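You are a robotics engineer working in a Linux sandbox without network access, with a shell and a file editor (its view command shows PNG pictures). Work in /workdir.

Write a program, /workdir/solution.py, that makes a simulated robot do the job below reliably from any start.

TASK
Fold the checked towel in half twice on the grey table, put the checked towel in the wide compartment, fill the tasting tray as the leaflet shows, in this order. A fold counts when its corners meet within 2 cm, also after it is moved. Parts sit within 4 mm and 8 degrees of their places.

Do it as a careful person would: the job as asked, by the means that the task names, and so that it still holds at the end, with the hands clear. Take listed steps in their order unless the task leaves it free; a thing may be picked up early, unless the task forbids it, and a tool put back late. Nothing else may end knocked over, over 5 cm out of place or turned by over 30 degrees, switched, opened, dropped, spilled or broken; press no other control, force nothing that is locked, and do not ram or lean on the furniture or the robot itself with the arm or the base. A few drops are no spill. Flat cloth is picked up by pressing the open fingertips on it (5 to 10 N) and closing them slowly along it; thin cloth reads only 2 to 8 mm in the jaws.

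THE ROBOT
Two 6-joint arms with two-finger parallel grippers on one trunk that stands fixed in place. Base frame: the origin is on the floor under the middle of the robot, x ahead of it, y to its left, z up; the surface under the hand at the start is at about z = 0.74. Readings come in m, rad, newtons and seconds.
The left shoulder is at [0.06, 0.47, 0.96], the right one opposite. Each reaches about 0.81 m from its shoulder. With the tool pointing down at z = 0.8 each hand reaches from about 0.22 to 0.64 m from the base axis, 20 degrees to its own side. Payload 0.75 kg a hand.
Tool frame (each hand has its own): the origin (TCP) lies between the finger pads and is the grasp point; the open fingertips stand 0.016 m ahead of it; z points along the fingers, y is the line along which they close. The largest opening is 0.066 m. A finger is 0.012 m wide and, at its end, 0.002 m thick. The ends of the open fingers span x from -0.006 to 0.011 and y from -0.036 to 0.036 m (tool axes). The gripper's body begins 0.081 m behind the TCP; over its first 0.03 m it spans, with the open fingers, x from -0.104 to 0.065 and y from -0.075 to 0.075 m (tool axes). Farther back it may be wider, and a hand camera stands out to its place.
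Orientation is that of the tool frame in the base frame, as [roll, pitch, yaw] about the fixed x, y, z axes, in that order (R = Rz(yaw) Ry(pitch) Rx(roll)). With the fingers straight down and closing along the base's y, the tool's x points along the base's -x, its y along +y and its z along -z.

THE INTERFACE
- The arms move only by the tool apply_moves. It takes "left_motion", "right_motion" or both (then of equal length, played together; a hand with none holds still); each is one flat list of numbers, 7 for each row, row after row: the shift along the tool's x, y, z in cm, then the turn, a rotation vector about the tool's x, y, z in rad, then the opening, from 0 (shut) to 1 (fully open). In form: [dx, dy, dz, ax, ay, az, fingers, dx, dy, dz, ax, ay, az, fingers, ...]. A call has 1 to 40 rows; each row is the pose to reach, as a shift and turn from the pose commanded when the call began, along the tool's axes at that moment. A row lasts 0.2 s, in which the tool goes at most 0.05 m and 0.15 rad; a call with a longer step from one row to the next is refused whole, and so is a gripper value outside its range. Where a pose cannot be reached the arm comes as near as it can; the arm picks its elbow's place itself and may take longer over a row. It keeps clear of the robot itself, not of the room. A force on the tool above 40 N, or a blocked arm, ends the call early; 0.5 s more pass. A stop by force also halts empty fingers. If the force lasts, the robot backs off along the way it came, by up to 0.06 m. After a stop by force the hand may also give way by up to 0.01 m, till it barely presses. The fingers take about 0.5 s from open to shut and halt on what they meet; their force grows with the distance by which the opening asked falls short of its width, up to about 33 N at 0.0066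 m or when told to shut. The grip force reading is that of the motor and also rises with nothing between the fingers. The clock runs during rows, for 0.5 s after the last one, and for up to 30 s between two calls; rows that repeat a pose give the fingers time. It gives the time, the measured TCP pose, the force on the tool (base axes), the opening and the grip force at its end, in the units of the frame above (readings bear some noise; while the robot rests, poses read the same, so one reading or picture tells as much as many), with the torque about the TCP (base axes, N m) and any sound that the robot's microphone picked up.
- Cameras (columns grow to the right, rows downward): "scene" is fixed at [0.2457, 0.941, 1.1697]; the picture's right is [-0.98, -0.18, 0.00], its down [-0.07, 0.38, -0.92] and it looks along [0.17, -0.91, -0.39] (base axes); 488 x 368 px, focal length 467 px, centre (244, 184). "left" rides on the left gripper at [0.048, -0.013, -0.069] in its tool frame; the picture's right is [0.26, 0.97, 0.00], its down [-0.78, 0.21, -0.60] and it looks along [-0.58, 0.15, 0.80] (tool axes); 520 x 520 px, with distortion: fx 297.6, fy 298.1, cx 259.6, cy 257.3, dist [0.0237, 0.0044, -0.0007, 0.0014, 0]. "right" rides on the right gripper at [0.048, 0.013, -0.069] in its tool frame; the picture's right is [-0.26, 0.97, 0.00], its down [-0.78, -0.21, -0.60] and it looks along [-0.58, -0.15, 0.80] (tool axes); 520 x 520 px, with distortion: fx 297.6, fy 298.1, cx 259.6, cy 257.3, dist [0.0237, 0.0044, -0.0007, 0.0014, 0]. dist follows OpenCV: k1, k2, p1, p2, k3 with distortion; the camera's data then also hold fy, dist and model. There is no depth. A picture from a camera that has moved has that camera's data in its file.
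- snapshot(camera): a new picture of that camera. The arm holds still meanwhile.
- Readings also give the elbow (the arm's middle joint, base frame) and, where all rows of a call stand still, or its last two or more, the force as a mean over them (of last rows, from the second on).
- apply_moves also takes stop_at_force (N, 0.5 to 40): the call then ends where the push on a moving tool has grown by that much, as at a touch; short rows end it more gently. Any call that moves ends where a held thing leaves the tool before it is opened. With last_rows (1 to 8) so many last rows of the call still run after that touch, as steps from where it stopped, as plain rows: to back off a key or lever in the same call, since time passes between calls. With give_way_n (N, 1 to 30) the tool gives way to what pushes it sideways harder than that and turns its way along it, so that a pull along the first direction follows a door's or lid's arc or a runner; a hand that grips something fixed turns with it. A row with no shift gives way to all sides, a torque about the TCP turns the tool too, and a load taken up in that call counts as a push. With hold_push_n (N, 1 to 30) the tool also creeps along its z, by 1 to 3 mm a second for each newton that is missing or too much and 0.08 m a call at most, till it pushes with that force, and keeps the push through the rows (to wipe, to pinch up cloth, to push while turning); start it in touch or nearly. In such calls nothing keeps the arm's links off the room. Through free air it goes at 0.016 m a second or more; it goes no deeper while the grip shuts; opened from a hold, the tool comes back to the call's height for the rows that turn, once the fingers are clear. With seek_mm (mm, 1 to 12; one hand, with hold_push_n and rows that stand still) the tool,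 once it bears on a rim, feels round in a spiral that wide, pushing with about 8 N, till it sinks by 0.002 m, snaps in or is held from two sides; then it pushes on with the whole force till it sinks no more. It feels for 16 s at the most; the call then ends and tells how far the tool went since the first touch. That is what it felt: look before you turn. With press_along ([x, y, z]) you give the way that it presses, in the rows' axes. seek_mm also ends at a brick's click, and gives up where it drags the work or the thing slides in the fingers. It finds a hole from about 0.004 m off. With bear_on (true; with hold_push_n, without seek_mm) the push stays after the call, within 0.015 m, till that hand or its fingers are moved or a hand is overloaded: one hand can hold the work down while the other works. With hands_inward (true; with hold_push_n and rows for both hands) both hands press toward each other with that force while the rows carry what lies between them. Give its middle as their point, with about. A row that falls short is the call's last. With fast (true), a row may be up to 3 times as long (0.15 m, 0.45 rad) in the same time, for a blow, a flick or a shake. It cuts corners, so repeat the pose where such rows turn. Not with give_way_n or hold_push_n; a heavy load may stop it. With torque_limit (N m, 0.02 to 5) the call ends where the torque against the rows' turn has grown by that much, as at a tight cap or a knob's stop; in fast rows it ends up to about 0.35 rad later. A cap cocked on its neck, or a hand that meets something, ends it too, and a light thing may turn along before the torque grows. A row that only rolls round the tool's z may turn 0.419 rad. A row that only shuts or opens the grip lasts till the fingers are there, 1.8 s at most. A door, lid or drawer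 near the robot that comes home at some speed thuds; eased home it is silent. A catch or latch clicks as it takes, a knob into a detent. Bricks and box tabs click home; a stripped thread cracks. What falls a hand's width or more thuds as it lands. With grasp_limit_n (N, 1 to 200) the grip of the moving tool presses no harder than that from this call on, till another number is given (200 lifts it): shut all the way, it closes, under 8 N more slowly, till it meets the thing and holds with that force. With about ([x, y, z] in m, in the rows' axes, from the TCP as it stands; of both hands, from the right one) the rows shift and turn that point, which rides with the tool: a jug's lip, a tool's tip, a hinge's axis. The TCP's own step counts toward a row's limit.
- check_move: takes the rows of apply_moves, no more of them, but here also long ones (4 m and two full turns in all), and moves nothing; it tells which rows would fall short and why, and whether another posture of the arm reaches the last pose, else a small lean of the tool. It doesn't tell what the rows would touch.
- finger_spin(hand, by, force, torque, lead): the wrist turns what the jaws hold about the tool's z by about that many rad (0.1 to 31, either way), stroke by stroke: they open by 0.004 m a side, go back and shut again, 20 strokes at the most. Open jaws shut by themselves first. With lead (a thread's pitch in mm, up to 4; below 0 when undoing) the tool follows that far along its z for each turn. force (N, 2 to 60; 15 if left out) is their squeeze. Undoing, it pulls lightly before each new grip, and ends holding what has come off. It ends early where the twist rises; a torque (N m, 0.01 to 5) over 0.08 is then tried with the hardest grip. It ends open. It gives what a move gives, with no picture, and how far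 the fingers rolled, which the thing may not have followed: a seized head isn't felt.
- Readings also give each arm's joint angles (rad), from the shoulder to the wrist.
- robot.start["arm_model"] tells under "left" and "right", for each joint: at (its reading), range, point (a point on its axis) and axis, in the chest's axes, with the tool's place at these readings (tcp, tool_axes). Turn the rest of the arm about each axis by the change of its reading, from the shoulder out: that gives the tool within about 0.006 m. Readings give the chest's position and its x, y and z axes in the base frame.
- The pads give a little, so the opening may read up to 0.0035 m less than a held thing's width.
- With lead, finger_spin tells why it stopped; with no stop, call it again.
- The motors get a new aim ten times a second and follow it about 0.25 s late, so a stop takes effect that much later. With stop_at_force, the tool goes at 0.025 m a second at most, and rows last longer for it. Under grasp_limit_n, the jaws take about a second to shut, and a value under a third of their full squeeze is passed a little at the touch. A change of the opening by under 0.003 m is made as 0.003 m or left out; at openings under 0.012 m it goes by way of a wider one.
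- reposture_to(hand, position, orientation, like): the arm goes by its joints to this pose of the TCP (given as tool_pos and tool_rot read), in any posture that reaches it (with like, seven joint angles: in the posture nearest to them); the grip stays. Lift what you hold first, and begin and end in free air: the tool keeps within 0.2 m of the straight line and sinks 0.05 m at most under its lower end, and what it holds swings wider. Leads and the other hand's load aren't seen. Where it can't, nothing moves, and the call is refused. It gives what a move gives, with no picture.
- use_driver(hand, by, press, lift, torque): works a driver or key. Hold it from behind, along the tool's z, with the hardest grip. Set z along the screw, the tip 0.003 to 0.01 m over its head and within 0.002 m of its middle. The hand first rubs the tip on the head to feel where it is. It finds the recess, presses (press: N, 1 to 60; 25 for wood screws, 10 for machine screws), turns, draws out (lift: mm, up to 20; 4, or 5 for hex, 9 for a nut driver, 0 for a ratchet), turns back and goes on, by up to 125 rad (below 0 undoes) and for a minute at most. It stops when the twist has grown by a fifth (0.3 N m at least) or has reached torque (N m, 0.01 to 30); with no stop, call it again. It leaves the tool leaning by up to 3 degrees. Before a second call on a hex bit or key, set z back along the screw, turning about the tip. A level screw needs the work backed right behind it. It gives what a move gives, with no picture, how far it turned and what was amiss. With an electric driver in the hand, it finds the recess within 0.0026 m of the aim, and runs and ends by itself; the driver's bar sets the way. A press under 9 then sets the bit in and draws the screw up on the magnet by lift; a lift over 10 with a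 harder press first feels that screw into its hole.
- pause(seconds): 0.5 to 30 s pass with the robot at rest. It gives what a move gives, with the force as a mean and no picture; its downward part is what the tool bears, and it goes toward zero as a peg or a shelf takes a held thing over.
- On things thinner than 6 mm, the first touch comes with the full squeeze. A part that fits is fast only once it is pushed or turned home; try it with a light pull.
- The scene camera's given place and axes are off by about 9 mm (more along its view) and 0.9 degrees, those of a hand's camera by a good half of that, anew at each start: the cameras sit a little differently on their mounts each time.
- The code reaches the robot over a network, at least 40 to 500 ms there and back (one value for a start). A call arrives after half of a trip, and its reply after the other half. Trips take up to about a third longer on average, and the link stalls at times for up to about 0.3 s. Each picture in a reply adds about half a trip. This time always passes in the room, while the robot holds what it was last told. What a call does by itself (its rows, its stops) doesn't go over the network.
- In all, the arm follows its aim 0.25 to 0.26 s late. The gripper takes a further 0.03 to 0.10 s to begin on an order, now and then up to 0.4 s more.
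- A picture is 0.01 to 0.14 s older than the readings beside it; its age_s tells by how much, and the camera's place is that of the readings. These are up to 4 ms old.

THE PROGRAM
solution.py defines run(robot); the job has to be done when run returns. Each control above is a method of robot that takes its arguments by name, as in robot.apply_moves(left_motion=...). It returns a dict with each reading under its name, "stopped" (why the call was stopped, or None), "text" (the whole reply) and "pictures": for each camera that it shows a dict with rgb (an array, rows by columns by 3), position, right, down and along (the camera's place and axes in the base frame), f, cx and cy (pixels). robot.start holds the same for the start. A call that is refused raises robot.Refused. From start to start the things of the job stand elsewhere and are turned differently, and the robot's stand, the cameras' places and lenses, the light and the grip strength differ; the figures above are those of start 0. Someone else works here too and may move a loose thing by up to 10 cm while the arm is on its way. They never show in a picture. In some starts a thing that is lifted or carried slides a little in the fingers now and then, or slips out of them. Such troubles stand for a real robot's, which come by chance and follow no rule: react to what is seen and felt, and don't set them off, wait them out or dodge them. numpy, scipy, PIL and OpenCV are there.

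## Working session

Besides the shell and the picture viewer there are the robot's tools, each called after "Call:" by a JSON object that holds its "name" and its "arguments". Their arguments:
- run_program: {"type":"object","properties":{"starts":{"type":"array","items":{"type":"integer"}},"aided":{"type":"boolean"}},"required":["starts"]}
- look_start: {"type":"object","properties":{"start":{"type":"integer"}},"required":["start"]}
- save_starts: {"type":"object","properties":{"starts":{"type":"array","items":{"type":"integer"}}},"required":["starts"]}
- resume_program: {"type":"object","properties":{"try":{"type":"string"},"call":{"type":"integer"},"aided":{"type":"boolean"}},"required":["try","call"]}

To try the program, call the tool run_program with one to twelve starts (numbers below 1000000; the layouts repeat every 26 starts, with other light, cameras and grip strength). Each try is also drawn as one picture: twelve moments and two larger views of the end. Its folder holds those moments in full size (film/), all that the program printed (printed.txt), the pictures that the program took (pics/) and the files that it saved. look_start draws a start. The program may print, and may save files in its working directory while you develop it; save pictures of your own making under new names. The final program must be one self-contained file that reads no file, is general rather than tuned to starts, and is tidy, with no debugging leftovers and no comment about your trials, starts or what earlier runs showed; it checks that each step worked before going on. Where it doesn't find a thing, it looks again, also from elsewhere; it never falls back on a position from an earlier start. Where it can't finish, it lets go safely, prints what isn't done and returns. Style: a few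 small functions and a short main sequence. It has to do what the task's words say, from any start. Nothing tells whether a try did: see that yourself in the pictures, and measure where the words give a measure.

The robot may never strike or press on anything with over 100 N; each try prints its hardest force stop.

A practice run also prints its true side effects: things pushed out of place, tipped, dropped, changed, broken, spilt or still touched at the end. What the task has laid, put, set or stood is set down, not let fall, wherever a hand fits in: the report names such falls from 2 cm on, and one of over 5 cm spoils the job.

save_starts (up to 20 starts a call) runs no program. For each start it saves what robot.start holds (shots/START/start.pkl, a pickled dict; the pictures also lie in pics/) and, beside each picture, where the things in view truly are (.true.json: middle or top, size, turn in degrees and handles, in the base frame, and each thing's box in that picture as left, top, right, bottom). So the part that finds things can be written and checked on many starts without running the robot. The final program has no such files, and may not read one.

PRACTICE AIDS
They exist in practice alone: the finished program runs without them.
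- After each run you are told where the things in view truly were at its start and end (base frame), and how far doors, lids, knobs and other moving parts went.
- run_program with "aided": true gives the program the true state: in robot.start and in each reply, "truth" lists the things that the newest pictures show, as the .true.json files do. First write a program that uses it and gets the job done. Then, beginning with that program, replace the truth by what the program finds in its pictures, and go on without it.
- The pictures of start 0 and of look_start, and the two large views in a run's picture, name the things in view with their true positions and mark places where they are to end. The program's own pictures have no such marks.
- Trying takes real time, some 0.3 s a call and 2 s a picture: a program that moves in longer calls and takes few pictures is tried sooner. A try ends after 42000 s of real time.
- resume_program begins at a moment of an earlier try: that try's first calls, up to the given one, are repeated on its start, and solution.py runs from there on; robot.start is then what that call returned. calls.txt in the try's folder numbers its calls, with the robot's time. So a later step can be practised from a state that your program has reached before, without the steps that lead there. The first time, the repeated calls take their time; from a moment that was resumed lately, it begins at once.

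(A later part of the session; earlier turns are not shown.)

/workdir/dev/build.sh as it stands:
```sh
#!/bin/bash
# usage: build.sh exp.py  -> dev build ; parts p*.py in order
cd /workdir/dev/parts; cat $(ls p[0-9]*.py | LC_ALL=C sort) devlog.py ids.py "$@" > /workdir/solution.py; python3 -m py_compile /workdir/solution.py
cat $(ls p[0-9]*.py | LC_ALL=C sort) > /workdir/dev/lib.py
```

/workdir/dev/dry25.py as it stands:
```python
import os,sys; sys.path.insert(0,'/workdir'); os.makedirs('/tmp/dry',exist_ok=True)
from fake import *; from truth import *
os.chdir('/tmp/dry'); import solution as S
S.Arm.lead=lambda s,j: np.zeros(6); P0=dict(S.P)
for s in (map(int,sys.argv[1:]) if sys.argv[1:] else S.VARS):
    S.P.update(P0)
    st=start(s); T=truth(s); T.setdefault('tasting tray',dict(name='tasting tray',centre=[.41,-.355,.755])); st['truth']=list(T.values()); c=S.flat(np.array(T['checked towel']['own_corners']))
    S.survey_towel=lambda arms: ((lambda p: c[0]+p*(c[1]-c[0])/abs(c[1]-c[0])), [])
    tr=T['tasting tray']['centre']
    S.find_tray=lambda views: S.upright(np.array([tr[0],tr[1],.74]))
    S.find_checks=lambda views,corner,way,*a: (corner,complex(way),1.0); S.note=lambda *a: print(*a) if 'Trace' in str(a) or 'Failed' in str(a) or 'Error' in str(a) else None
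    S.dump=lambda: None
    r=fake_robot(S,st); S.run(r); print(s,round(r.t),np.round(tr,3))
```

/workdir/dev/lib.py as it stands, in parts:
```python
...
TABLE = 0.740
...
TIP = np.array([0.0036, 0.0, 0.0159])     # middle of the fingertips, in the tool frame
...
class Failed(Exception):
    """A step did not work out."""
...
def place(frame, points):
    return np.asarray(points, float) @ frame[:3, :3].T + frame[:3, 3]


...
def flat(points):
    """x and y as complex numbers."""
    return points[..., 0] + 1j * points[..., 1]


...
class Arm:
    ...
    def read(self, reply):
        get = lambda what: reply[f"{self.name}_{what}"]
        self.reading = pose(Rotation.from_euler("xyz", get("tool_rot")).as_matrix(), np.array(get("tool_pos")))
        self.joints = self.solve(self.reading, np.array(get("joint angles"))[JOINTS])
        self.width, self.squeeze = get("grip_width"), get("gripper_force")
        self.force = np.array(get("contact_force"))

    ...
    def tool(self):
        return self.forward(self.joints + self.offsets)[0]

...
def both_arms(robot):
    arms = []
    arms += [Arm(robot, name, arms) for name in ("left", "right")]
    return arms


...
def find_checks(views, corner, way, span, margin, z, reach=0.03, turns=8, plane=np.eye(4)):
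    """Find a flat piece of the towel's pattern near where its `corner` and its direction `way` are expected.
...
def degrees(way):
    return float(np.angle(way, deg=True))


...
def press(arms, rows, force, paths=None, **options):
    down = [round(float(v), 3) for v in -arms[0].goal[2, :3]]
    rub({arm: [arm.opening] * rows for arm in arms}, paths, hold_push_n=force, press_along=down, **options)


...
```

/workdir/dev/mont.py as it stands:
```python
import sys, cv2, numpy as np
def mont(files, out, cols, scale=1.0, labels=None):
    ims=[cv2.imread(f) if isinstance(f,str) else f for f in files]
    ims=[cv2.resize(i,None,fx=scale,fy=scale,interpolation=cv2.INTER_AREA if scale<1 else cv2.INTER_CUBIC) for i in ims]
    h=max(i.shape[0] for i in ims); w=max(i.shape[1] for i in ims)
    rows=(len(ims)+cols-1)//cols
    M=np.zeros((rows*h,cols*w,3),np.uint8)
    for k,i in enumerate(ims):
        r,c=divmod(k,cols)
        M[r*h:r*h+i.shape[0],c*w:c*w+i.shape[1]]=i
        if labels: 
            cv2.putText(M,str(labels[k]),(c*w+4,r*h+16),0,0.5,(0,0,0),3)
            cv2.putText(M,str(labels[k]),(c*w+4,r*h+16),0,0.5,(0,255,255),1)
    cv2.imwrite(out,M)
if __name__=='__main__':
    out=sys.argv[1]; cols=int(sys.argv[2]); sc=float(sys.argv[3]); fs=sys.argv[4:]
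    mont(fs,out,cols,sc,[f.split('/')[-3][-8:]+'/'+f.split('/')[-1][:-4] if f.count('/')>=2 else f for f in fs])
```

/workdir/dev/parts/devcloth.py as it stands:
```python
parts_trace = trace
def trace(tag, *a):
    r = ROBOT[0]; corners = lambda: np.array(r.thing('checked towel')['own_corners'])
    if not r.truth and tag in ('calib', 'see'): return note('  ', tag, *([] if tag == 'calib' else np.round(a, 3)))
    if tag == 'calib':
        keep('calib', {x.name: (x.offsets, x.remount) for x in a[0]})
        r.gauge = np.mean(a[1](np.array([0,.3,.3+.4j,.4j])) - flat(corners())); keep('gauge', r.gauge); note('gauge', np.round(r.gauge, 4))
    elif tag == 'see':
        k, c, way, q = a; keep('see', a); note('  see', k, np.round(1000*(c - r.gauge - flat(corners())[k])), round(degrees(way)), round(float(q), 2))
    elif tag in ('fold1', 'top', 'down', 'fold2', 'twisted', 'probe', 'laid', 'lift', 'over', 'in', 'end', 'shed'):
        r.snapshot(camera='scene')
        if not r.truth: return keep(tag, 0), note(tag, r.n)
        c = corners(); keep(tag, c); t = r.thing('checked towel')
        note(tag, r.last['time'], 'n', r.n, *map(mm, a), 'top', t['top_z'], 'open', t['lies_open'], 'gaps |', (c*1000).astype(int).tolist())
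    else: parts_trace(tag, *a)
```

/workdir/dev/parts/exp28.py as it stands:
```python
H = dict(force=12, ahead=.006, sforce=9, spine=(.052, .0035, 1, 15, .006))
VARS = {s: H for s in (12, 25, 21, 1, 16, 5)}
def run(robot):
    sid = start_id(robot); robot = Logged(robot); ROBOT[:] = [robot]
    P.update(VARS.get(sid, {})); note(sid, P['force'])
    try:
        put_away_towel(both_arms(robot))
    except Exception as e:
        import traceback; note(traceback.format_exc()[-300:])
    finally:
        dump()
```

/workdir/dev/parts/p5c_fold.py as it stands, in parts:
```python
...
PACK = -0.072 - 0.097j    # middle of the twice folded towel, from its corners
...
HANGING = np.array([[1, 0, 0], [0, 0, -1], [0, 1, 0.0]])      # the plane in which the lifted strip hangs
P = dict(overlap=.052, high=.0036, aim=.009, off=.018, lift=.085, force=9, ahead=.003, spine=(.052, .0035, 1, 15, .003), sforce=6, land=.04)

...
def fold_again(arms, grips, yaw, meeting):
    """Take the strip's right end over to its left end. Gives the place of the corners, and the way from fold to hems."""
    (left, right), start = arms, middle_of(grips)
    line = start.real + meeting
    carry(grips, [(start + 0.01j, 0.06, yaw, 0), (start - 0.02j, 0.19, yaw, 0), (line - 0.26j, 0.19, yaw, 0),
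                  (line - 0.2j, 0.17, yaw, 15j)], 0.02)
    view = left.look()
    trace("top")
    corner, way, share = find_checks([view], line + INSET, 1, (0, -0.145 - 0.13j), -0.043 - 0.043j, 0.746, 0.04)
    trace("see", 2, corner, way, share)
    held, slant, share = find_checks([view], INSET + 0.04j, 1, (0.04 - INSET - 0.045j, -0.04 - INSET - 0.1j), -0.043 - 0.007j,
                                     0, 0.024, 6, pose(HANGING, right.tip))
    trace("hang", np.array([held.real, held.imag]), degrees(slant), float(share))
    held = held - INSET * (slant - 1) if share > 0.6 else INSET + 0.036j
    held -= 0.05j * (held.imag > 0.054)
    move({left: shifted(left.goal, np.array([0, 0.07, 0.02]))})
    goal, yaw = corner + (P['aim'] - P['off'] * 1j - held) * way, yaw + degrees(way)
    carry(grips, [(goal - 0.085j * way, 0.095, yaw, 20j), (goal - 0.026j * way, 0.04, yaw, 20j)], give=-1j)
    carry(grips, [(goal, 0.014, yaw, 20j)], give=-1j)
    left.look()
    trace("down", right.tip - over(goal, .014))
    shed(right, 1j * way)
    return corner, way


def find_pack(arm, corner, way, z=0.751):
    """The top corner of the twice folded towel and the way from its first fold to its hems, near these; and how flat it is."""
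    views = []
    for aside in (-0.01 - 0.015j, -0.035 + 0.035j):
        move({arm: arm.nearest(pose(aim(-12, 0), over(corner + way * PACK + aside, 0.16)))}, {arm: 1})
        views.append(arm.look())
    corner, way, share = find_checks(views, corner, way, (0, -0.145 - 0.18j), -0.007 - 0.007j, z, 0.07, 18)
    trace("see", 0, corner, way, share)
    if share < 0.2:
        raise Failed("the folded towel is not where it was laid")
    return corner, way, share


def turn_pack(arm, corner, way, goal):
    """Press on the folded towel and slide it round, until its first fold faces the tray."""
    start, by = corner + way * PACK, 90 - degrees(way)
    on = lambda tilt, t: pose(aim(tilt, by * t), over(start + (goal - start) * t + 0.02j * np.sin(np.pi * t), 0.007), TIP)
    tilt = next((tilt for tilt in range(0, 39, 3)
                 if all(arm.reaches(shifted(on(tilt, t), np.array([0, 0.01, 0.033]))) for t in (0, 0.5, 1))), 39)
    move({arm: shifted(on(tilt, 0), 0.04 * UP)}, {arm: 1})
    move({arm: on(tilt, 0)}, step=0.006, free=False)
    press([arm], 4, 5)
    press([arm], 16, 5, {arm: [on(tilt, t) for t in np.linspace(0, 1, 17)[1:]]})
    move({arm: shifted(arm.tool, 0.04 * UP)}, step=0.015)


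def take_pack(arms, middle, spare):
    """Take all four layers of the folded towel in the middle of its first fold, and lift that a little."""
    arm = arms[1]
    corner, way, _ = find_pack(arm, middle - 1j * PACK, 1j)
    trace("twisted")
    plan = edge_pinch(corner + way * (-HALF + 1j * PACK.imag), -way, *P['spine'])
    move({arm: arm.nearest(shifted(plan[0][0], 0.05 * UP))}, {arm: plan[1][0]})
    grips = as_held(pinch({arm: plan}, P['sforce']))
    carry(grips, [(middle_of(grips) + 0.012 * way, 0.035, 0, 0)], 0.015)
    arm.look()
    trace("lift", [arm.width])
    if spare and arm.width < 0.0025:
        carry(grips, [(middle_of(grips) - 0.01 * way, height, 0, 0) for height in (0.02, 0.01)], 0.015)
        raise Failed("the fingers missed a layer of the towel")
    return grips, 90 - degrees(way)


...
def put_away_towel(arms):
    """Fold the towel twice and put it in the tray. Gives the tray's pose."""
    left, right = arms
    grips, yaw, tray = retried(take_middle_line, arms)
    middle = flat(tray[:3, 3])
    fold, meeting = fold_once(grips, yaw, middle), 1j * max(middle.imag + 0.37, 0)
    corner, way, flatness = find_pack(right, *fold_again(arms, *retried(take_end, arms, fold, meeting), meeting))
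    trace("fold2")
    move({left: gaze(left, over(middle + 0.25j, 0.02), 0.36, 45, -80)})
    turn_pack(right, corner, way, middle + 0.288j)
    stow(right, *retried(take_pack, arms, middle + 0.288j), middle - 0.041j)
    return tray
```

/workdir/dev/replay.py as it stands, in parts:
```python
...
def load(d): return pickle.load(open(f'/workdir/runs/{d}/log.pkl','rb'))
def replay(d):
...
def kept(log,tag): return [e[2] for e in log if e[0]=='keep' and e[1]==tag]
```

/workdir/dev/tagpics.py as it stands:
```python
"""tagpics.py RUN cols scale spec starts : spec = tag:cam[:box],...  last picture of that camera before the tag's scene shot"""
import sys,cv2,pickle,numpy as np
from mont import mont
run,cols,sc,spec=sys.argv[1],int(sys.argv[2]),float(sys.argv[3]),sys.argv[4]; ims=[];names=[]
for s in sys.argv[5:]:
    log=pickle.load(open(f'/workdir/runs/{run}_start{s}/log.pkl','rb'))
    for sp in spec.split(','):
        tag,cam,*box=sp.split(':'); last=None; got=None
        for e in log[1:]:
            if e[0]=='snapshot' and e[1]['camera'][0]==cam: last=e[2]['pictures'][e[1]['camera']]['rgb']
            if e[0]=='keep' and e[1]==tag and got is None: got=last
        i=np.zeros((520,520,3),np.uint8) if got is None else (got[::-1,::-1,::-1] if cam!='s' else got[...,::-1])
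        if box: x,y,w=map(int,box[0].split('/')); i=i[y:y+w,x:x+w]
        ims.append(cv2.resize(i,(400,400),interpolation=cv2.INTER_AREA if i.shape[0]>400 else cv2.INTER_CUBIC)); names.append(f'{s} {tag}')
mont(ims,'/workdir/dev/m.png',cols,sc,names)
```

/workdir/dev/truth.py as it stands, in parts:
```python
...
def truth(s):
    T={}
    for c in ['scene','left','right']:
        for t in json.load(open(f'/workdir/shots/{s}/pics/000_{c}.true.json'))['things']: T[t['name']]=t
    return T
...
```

```bash
cd /workdir/dev; python3 ft.py 028 | cut -c1-150; cat > tr.py <<'E'
import sys,pickle,numpy as np
run=sys.argv[1]
for s in sys.argv[2:]:
    log=pickle.load(open(f'../runs/{run}_start{s}/log.pkl','rb')); K={}; W={}; last=None
    for e in log[1:]:
        if e[0]=='keep': K[e[1]]=e[2]; W[e[1]]=last
        elif 'right_grip_width' in e[2]: last=e[2]['right_grip_width']
    o=f'{s:>2}'
    for tag in('twisted','lift','over','in','end'):
        if tag in K:
            c=K[tag]*1000; d=(c-c[2]).round().astype(int); o+=f' |{tag[:2]} {d[0,0]},{d[0,1]} {d[1,0]},{d[1,1]} {d[3,0]},{d[3,1]} @{c[2,1]:.0f},{c[2,2]-740:.0f}'+(f' w{1e3*W[tag]:.1f}' if tag in('lift','in') else '')
    print(o)
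E
python3 tr.py 028 2 8 1 5 23 16 7 6 24 21 12; grep -A6 fold2 ../runs/028_start25/out.txt | cut -c1-200; python3 tagpics.py 028 6 .62 lift:r:60/130/380,end:r:60/130/380 24 21 12 6 2 8
```

```text
028  1 n1 ov1 51.0 ov0 57.3 in1  86.7 in0  81.0 zi 4.5 zo  2.0 w 4.5 dx  5.1 dy  4.9 wt 4.3 c0 [47,-48,-15] c1 [57,-48,-15] v 30 q 1.71 => [19] c0 5,-
028  2 n1 ov1 53.1 ov0 61.4 in1  82.8 in0  73.1 zi 3.1 zo  0.6 w 4.6 dx  2.9 dy  3.8 wt 4.5 c0 [50,-46,-7] c1 [58,-46,-8] v 34 q 1.14 => [11] c0 -2,-8
028  5 n1 ov1 52.9 ov0 60.2 in1  80.1 in0  70.3 zi 5.6 zo  2.5 w 26.6 dx  2.4 dy -32.2 wt 5.0 c0 [58,-33,-7] c1 [64,-34,-7] v 30 q 1.60 => [15] c0 0,-
028  6 n1 ov1 53.9 ov0 59.1 in1  82.4 in0  75.6 zi 4.2 zo  1.3 w 4.5 dx  4.5 dy  0.8 wt 4.3 c0 [52,-37,-11] c1 [62,-37,-9] v 34 q 1.21 => [12] c0 2,-1
028  7 n1 ov1 53.5 ov0 62.9 in1  82.5 in0  72.8 zi 3.1 zo  0.0 w 4.2 dx  2.7 dy  3.3 wt 4.2 c0 [53,-24,-20] c1 [62,-24,-22] v 42 q 1.29 => [37] c0 -15
028  8 n1 ov1 55.4 ov0 63.4 in1  81.4 in0  72.4 zi 3.0 zo  0.1 w 4.3 dx  4.6 dy -0.6 wt 4.1 c0 [56,-30,-9] c1 [65,-31,-7] v 34 q 1.63 => [12] c0 -2,-8
028 12 n1 ov1 53.9 ov0 63.2 in1  82.9 in0  73.2 zi 3.5 zo  0.6 w 4.6 dx  3.5 dy  6.1 wt 4.6 c0 [66,-22,-4] c1 [68,-30,-4] v 43 q 1.34 => [20] c0 -6,-1
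028 16 n1 ov1 54.6 ov0 63.0 in1  82.5 in0  72.8 zi 4.1 zo  1.0 w 4.8 dx -0.9 dy  5.1 wt 4.5 c0 [51,-33,-9] c1 [58,-37,-11] v 45 q 1.12 => [22] c0 -9,-
028 21 n1 ov1 54.7 ov0 63.1 in1  84.4 in0  73.7 zi 4.0 zo  1.2 w 6.1 dx  3.7 dy -2.5 wt 5.0 c0 [41,-46,-16] c1 [51,-46,-20] v 32 q 1.65 => [13] c0 -3,
028 23 n1 ov1 54.5 ov0 60.9 in1  82.8 in0  72.0 zi 4.0 zo  1.0 w 5.1 dx  2.8 dy  1.3 wt 4.8 c0 [47,-41,-11] c1 [54,-46,-15] v 35 q 1.25 => [20] c0 -7,
028 24 n1 ov1 50.7 ov0 59.1 in1  82.7 in0  71.0 zi 3.3 zo  0.6 w 4.3 dx  3.8 dy  0.5 wt 4.3 c0 [36,-42,-19] c1 [51,-44,-22] v 33 q 1.28 => [18] c0 -9,
028 25 n1 ov1 54.0 ov0 60.3 in1  77.9 in0  73.2 zi 4.6 zo  1.7 w 4.1 dx  6.0 dy  1.6 wt 3.8 c0 [51,-35,0] c1 [69,-29,-2] v 46 q 1.44 => [14] c0 2,-13 
 2 |tw 7,-2 5,7 7,-2 @16,2 |li 9,2 6,9 6,-2 @26,2 w3.4 |ov 5,-5 6,6 7,-3 @-253,22 |in 4,-7 5,4 7,-1 @-314,10 w3.4 |en 4,-6 5,5 7,-1 @-314,10
 8 |tw 7,-3 5,8 4,-3 @15,3 |li 8,3 4,11 3,-2 @12,3 w4.1 |ov 7,1 4,10 6,-1 @-268,24 |in 6,-3 5,7 6,0 @-319,11 w4.1 |en 6,-3 5,6 6,-1 @-318,11
 1 |tw 3,5 1,12 6,-5 @11,2 |li 5,11 2,15 6,-6 @20,2 w3.1 |ov 1,8 -2,9 8,-2 @-266,24 |in 0,3 -2,6 9,0 @-326,10 w3.1 |en 0,4 -2,6 9,0 @-326,10
 5 |tw 2,0 -1,8 6,-5 @-32,2 |li 4,4 -1,9 6,-5 @-25,2 w10.1 |ov 3,0 -1,5 7,-5 @-301,23 |in 2,-3 -2,3 9,-3 @-361,10 w10.1 |en 1,-4 -2,2 9,-4 @-360,10
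23 |tw -1,-8 -12,2 6,-7 @17,2 |li 0,-4 -12,2 6,-7 @17,2 w3.5 |ov 0,-4 -12,1 8,-1 @-263,23 |in 0,-5 -12,1 8,0 @-318,10 w3.5 |en 0,-5 -12,1 8,0 @-318,10
16 |tw 12,-12 4,-1 6,-6 @32,2 |li 14,-3 4,3 6,-5 @28,2 w3.9 |ov 16,1 2,4 9,1 @-273,24 |in 16,-4 2,0 9,2 @-332,10 w4.2 |en 16,-3 2,0 10,2 @-332,10
 7 |tw 2,-16 36,-5 7,-1 @29,2 |li 7,-5 37,5 7,-1 @23,2 w3.3 |ov -6,-9 21,0 2,0 @-249,21 |in -1,-8 21,-2 0,0 @-316,11 w3.3 |en -2,-8 20,-3 0,-2 @-314,11
 6 |tw 1,2 7,10 6,-2 @23,3 |li 5,8 6,12 6,-3 @22,3 w4.2 |ov 2,6 5,11 8,8 @-267,24 |in 4,4 5,10 10,10 @-332,10 w4.3 |en 3,5 5,10 14,11 @-332,10
24 |tw -3,-9 3,8 7,-3 @22,2 |li -1,-5 3,10 8,-3 @15,2 w3.8 |ov -1,-14 0,4 13,7 @-275,24 |in -4,-16 0,1 16,7 @-336,9 w4.1 |en -5,-15 -1,2 16,7 @-336,9
21 |tw 5,-5 3,9 9,-2 @17,2 |li 7,-2 2,11 9,-2 @10,2 w3.6 |ov 7,-9 0,6 13,9 @-276,23 |in 6,-13 0,3 15,8 @-337,9 w3.7 |en 4,-12 0,4 15,8 @-338,9
12 |tw 14,-8 -1,2 8,-3 @24,2 |li 16,-2 0,2 7,-1 @4,2 w3.5 |ov 15,-7 -2,-4 8,6 @-267,23 |in 11,-14 -5,-7 6,7 @-328,10 w3.5
fold2 107.3 n 53 top 0.768 open 0.28 gaps | [[533, -7, 748], [534, 5, 743], [531, 6, 742], [527, 0, 741]]
  see 0 (-4+53j) 72 -0.27
   AGAIN 63 the folded towel is not where it was laid
  see 0 (-74-65j) 108 -0.27
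   AGAIN 67 the folded towel is not where it was laid
  see 0 (-74-65j) 108 -0.27
   AGAIN 71 the folded towel is not where it was laid
```

View /workdir/dev/m.png

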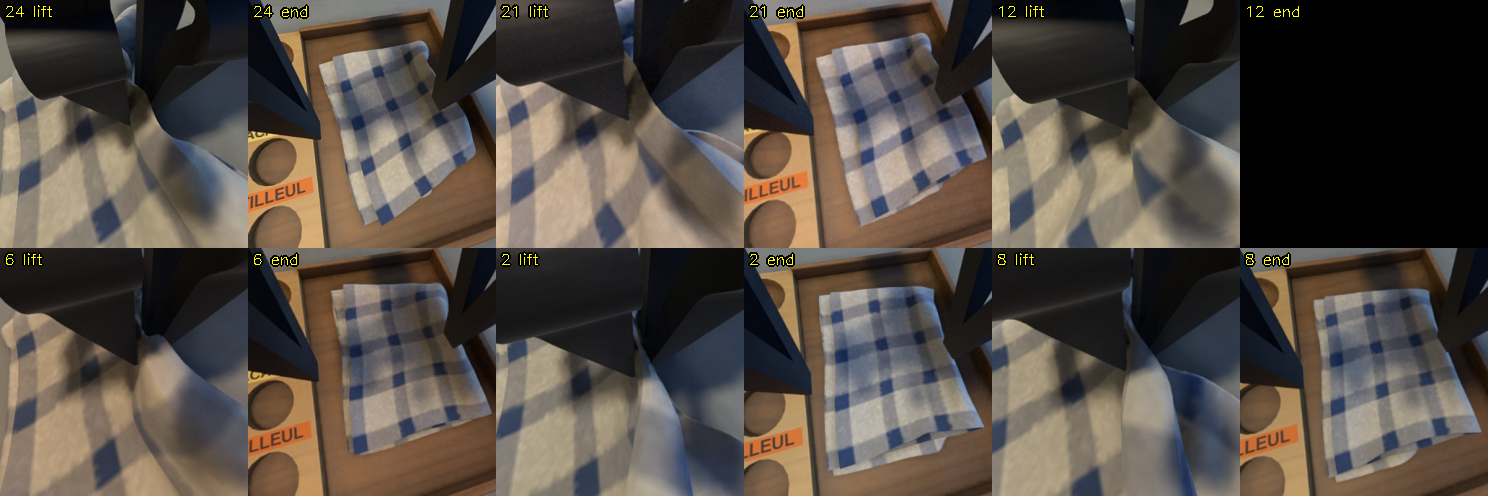

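```bash
cd /workdir/dev; cat > calls.py <<'E'
"""calls.py RUN START from to [arm]"""
import sys,pickle,numpy as np
from lib import *
class R:
    def __init__(s,st): s.start=st
log=pickle.load(open(f'../runs/{sys.argv[1]}_start{sys.argv[2]}/log.pkl','rb')); arms=both_arms(R(log[0][1])); a=arms[0 if sys.argv[5:]==['l'] else 1]
for e in log[1:]:
    if e[0]=='keep':
        if e[1]=='calib': a.offsets,a.remount=e[2][a.name]
        continue
    if 'right_tool_pos' in e[2]: a.read(e[2])
    if int(sys.argv[3])<=e[3]<=int(sys.argv[4]) and e[0]!='snapshot':
        f=place(a.tool,[TIP+[0,a.width/2,0],TIP-[0,a.width/2,0]])
        print(e[3],e[2]['time'],{k:(len(v)//7 if 'motion' in k else v) for k,v in e[1].items() if k!='press_along'},np.round(1000*a.tip).astype(int),'zf',np.round(1000*(f[:,2]-TABLE),1),'tilt %.0f hd %.0f'%(np.degrees(np.arccos(-a.tool[2,2])),np.angle(flat(a.tool[:3,1])/1j,deg=True)),'w %.1f'%(1e3*a.width),a.force,(e[2]['stopped'] or '')[:60],'SHORT' if 'short' in e[2]['text'] else '')
E
python3 calls.py 028 25 53 60; python3 calls.py 028 6 54 61;  python3 calls.py 028 5 68 74
```

```text
54 110.4 {'left_motion': 3} [409 -47 886] zf [146.1 145.6] tilt 12 hd 0 w 66.1 [-10.8 -10.3  -1.7]  
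55 112.5 {'right_motion': 5} [442 -95 788] zf [48.5 48.3] tilt 9 hd -0 w 66.1 [ 9.7  9.7 -3.3]  
56 115.1 {'right_motion': 8} [443 -94 747] zf [6.7 7.4] tilt 9 hd -0 w 65.8 [-7.  -6.3  6.1]  
57 116.9 {'right_motion': 4, 'hold_push_n': 5} [443 -93 747] zf [6.6 7.1] tilt 9 hd -0 w 65.8 [-6.  -7.   7.6]  
58 121.2 {'right_motion': 16, 'hold_push_n': 5} [505 -52 746] zf [6.5 6.5] tilt 8 hd 95 w 66.1 [-12.7  -7.3   8.8]  
59 123.0 {'right_motion': 4} [507 -50 789] zf [48.8 49.3] tilt 9 hd 95 w 66.1 [14.  11.6 -3.9]  
60 127.4 {'right_motion': 16} [ 463 -102  885] zf [144.4 145.2] tilt 12 hd -0 w 66.1 [-2.3 -2.4 -3.5]  
54 90.8 {'left_motion': 3} [404 -47 888] zf [148.  147.5] tilt 12 hd 0 w 65.8 [-11.1 -11.6  -2.3]  
55 92.3 {'right_motion': 5} [451 -59 787] zf [47.4 47.6] tilt 9 hd -0 w 65.8 [2.9 2.6 1.5]  
56 94.5 {'right_motion': 8} [449 -56 746] zf [5.7 5.9] tilt 9 hd 0 w 65.8 [-2.6 -3.6  4.5]  
57 95.9 {'right_motion': 4, 'hold_push_n': 5} [450 -55 745] zf [5.1 5.2] tilt 9 hd 0 w 65.8 [-6.3 -7.   9.1]  
58 99.7 {'right_motion': 16, 'hold_push_n': 5} [505 -55 745] zf [5.4 5.5] tilt 9 hd 93 w 65.6 [-11.9  -7.3   9.1]  
59 101.1 {'right_motion': 4} [507 -54 781] zf [40.5 40.9] tilt 9 hd 93 w 65.8 [ 4.6  4.6 -4.9]  
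60 104.8 {'right_motion': 15} [ 465 -106  887] zf [147.9 146.9] tilt 11 hd 0 w 65.8 [18.1 13.8 -0.2]  
68 117.5 {'right_motion': 2} [ 461 -163  764] zf [25.6 23.1] tilt 2 hd -1 w 65.9 [ 1.6  1.4 -4.5]  
69 119.4 {'right_motion': 6} [ 460 -165  744] zf [5.7 2.9] tilt 3 hd -1 w 65.9 [-3.9 -3.4  7.7]  
70 121.2 {'right_motion': 6, 'hold_push_n': 9} [ 460 -165  744] zf [5.5 2.7] tilt 3 hd -1 w 65.9 [-7.7 -4.5 12.1]  
71 125.1 {'right_motion': 16} [ 465 -135  745] zf [5.8 3.3] tilt 14 hd -2 w 10.4 [-5.4 -6.1 13.6]  
72 126.6 {'right_motion': 4} [ 462 -124  773] zf [34.6 32. ] tilt 15 hd -1 w 10.1 [-1.3 -0.8 -5.4]  
```

```bash
cd /workdir/dev
python3 - <<'E'
p='parts/p5c_fold.py'; s=open(p).read()
s=s.replace("P = dict(overlap=.052, high=.0036, aim=.009, off=.018, lift=.085, force=9, ahead=.003, spine=(.052, .0035, 1, 15, .003), sforce=6, land=.04)",
"P = dict(overlap=.048, high=.0036, aim=.008, off=.018, lift=.085, force=10, ahead=0, spine=(.047, .0035, 1, 15, 0), sforce=8, land=.042)")
s=s.replace("def find_pack(arm, corner, way, z=0.751):","def find_pack(arm, corner, way, z=0.751, turns=18):").replace("z, 0.07, 18)","z, 0.07, turns)").replace("if share < 0.2:","if share < 0.1:")
s=s.replace("    return corner, way, share\n","    return corner, way\n").replace("corner, way, _ = find_pack","corner, way = find_pack").replace("corner, way, flatness = find_pack","corner, way = find_pack")
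s=s.replace("""    corner, way = find_pack(arm, middle - 1j * PACK, 1j)
    trace("twisted")
""","""    corner, way = find_pack(arm, middle - 1j * PACK, np.exp(1.2j), turns=44)
    trace("twisted")
    if spare and abs(degrees(way) - 90) > 15:
        turn_pack(arm, corner, way, middle)
        raise Failed("the towel has slipped while it was turned")
""")
s=s.replace("""    corner, way = find_pack(arm, middle - 1j * PACK, np.exp(1.2j), turns=44)""","""    corner, way = find_pack(arm, middle - np.exp(1.2j) * PACK, np.exp(1.2j), turns=44)""")
s=s.replace("press([arm], 4, 5)\n    press([arm], 16, 5,","press([arm], 4, 8)\n    press([arm], 16, 8,")
open(p,'w').write(s)
E
sed -i 's/^H = .*/H = dict(overlap=.045, spine=(.042, .0035, .95, 15, 0))/; s/^VARS = .*/VARS = {s: H for s in (12, 25, 21, 2, 8, 6)}/; s/P\[.force.\])/P["overlap"])/' parts/exp28.py; ./build.sh devcloth.py exp28.py; sed -i 's/S.find_checks=lambda views,corner,way,\*a: (corner,complex(way),1.0)/S.find_checks=lambda views,corner,way,*a: (corner,complex(way),1.0) if abs(np.angle(way)-1.2)>1e-6 else (corner+(way-1j)*S.PACK,1j,1.0)/' dry25.py; timeout 500 python3 dry25.py | tail -5; cat pk1.py
```

```text
25 102 [ 0.51  -0.355  0.755]
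21 102 [ 0.46  -0.355  0.755]
2 102 [ 0.41  -0.355  0.755]
8 102 [ 0.41  -0.355  0.755]
6 102 [ 0.51  -0.355  0.755]
import sys,time; from replay import *
from mont import mont
ims=[];names=[]
for s,tags in ((3,('fold2','twisted')),(17,('end',)),(1,('fold2',))):
    log,arms,views=replay(f'025_start{s}'); g=kept(log,'gauge')[0]
    for i,e in enumerate(log[1:],1):
        if e[0]=='snapshot' and e[1]['camera']=='right': last=e[3]
        if e[0]=='keep' and e[1]=='see' and e[2][0]==0:
            v=[v for v in views if v.n==last][0]
            tag=next((f[1] for f in log[i+1:] if f[0]=='keep' and f[1] in('fold2','twisted','laid','end')),'?')
            if tag not in tags: continue
            c=flat(np.array(v.truth['checked towel']['own_corners']))+g
            m=flat(v.tool[:3,3])+.02; grid=table_grid((m.real-.2,m.imag-.2),(m.real+.2,m.imag+.2),.751,.002)
            st,seen=stripe_plan([v],grid); a=v.plan(grid,v.rgb)[...,::-1].copy(); b=np.dstack([np.clip(128+50*st,0,255)*seen]*3).astype(np.uint8)
            for im in(a,b):
                im=cv2.resize(im,None,fx=2,fy=2)
                for k,p in enumerate(c): cv2.circle(im,(int((p.imag-m.imag+.2)*1000),int((p.real-m.real+.2)*1000)),3,(0,0,255) if k==0 else (0,255,0),-1)
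                ims.append(im[::-1,::-1].copy()); names.append(f'{s} {tag}')
mont(ims,'m.png',4,.85,names)
```

```bash
cd /workdir/dev; cat > pk2.py <<'E'
import sys,time; from replay import *
for s in (25,6,7,12,16):
    log,arms,views=replay(f'028_start{s}'); g=kept(log,'gauge')[0]; k=0
    for i,e in enumerate(log[1:],1):
        if e[0]=='snapshot' and e[1]['camera']=='right': last=e[3]
        if e[0]=='keep' and e[1]=='see' and e[2][0]==0:
            k+=1
            if k!=2: continue
            vs=[v for v in views if v.n<=last and v.arm.side<0][-2:]; c=flat(np.array(vs[-1].truth['checked towel']['own_corners']))+g
            mid=(.51 if s in(25,6) else .41)-.067j; w=np.exp(1.2j); t=time.time()
            co,way,q=find_checks(vs,mid-w*PACK,w,(0,-0.145-0.18j),-0.007-0.007j,.751,.07,44); print(s,np.round(1000*(co-c[0])),round(degrees(way)),round(float(q),2),round(time.time()-t,1))
E
python3 pk2.py
```

```text
25 (2-4j) 47 0.84 0.3
6 (7-0j) 84 0.98 0.4
7 (2-1j) 88 0.65 0.4
12 (6-2j) 84 0.91 0.4
16 (6-0j) 80 0.77 0.4
```

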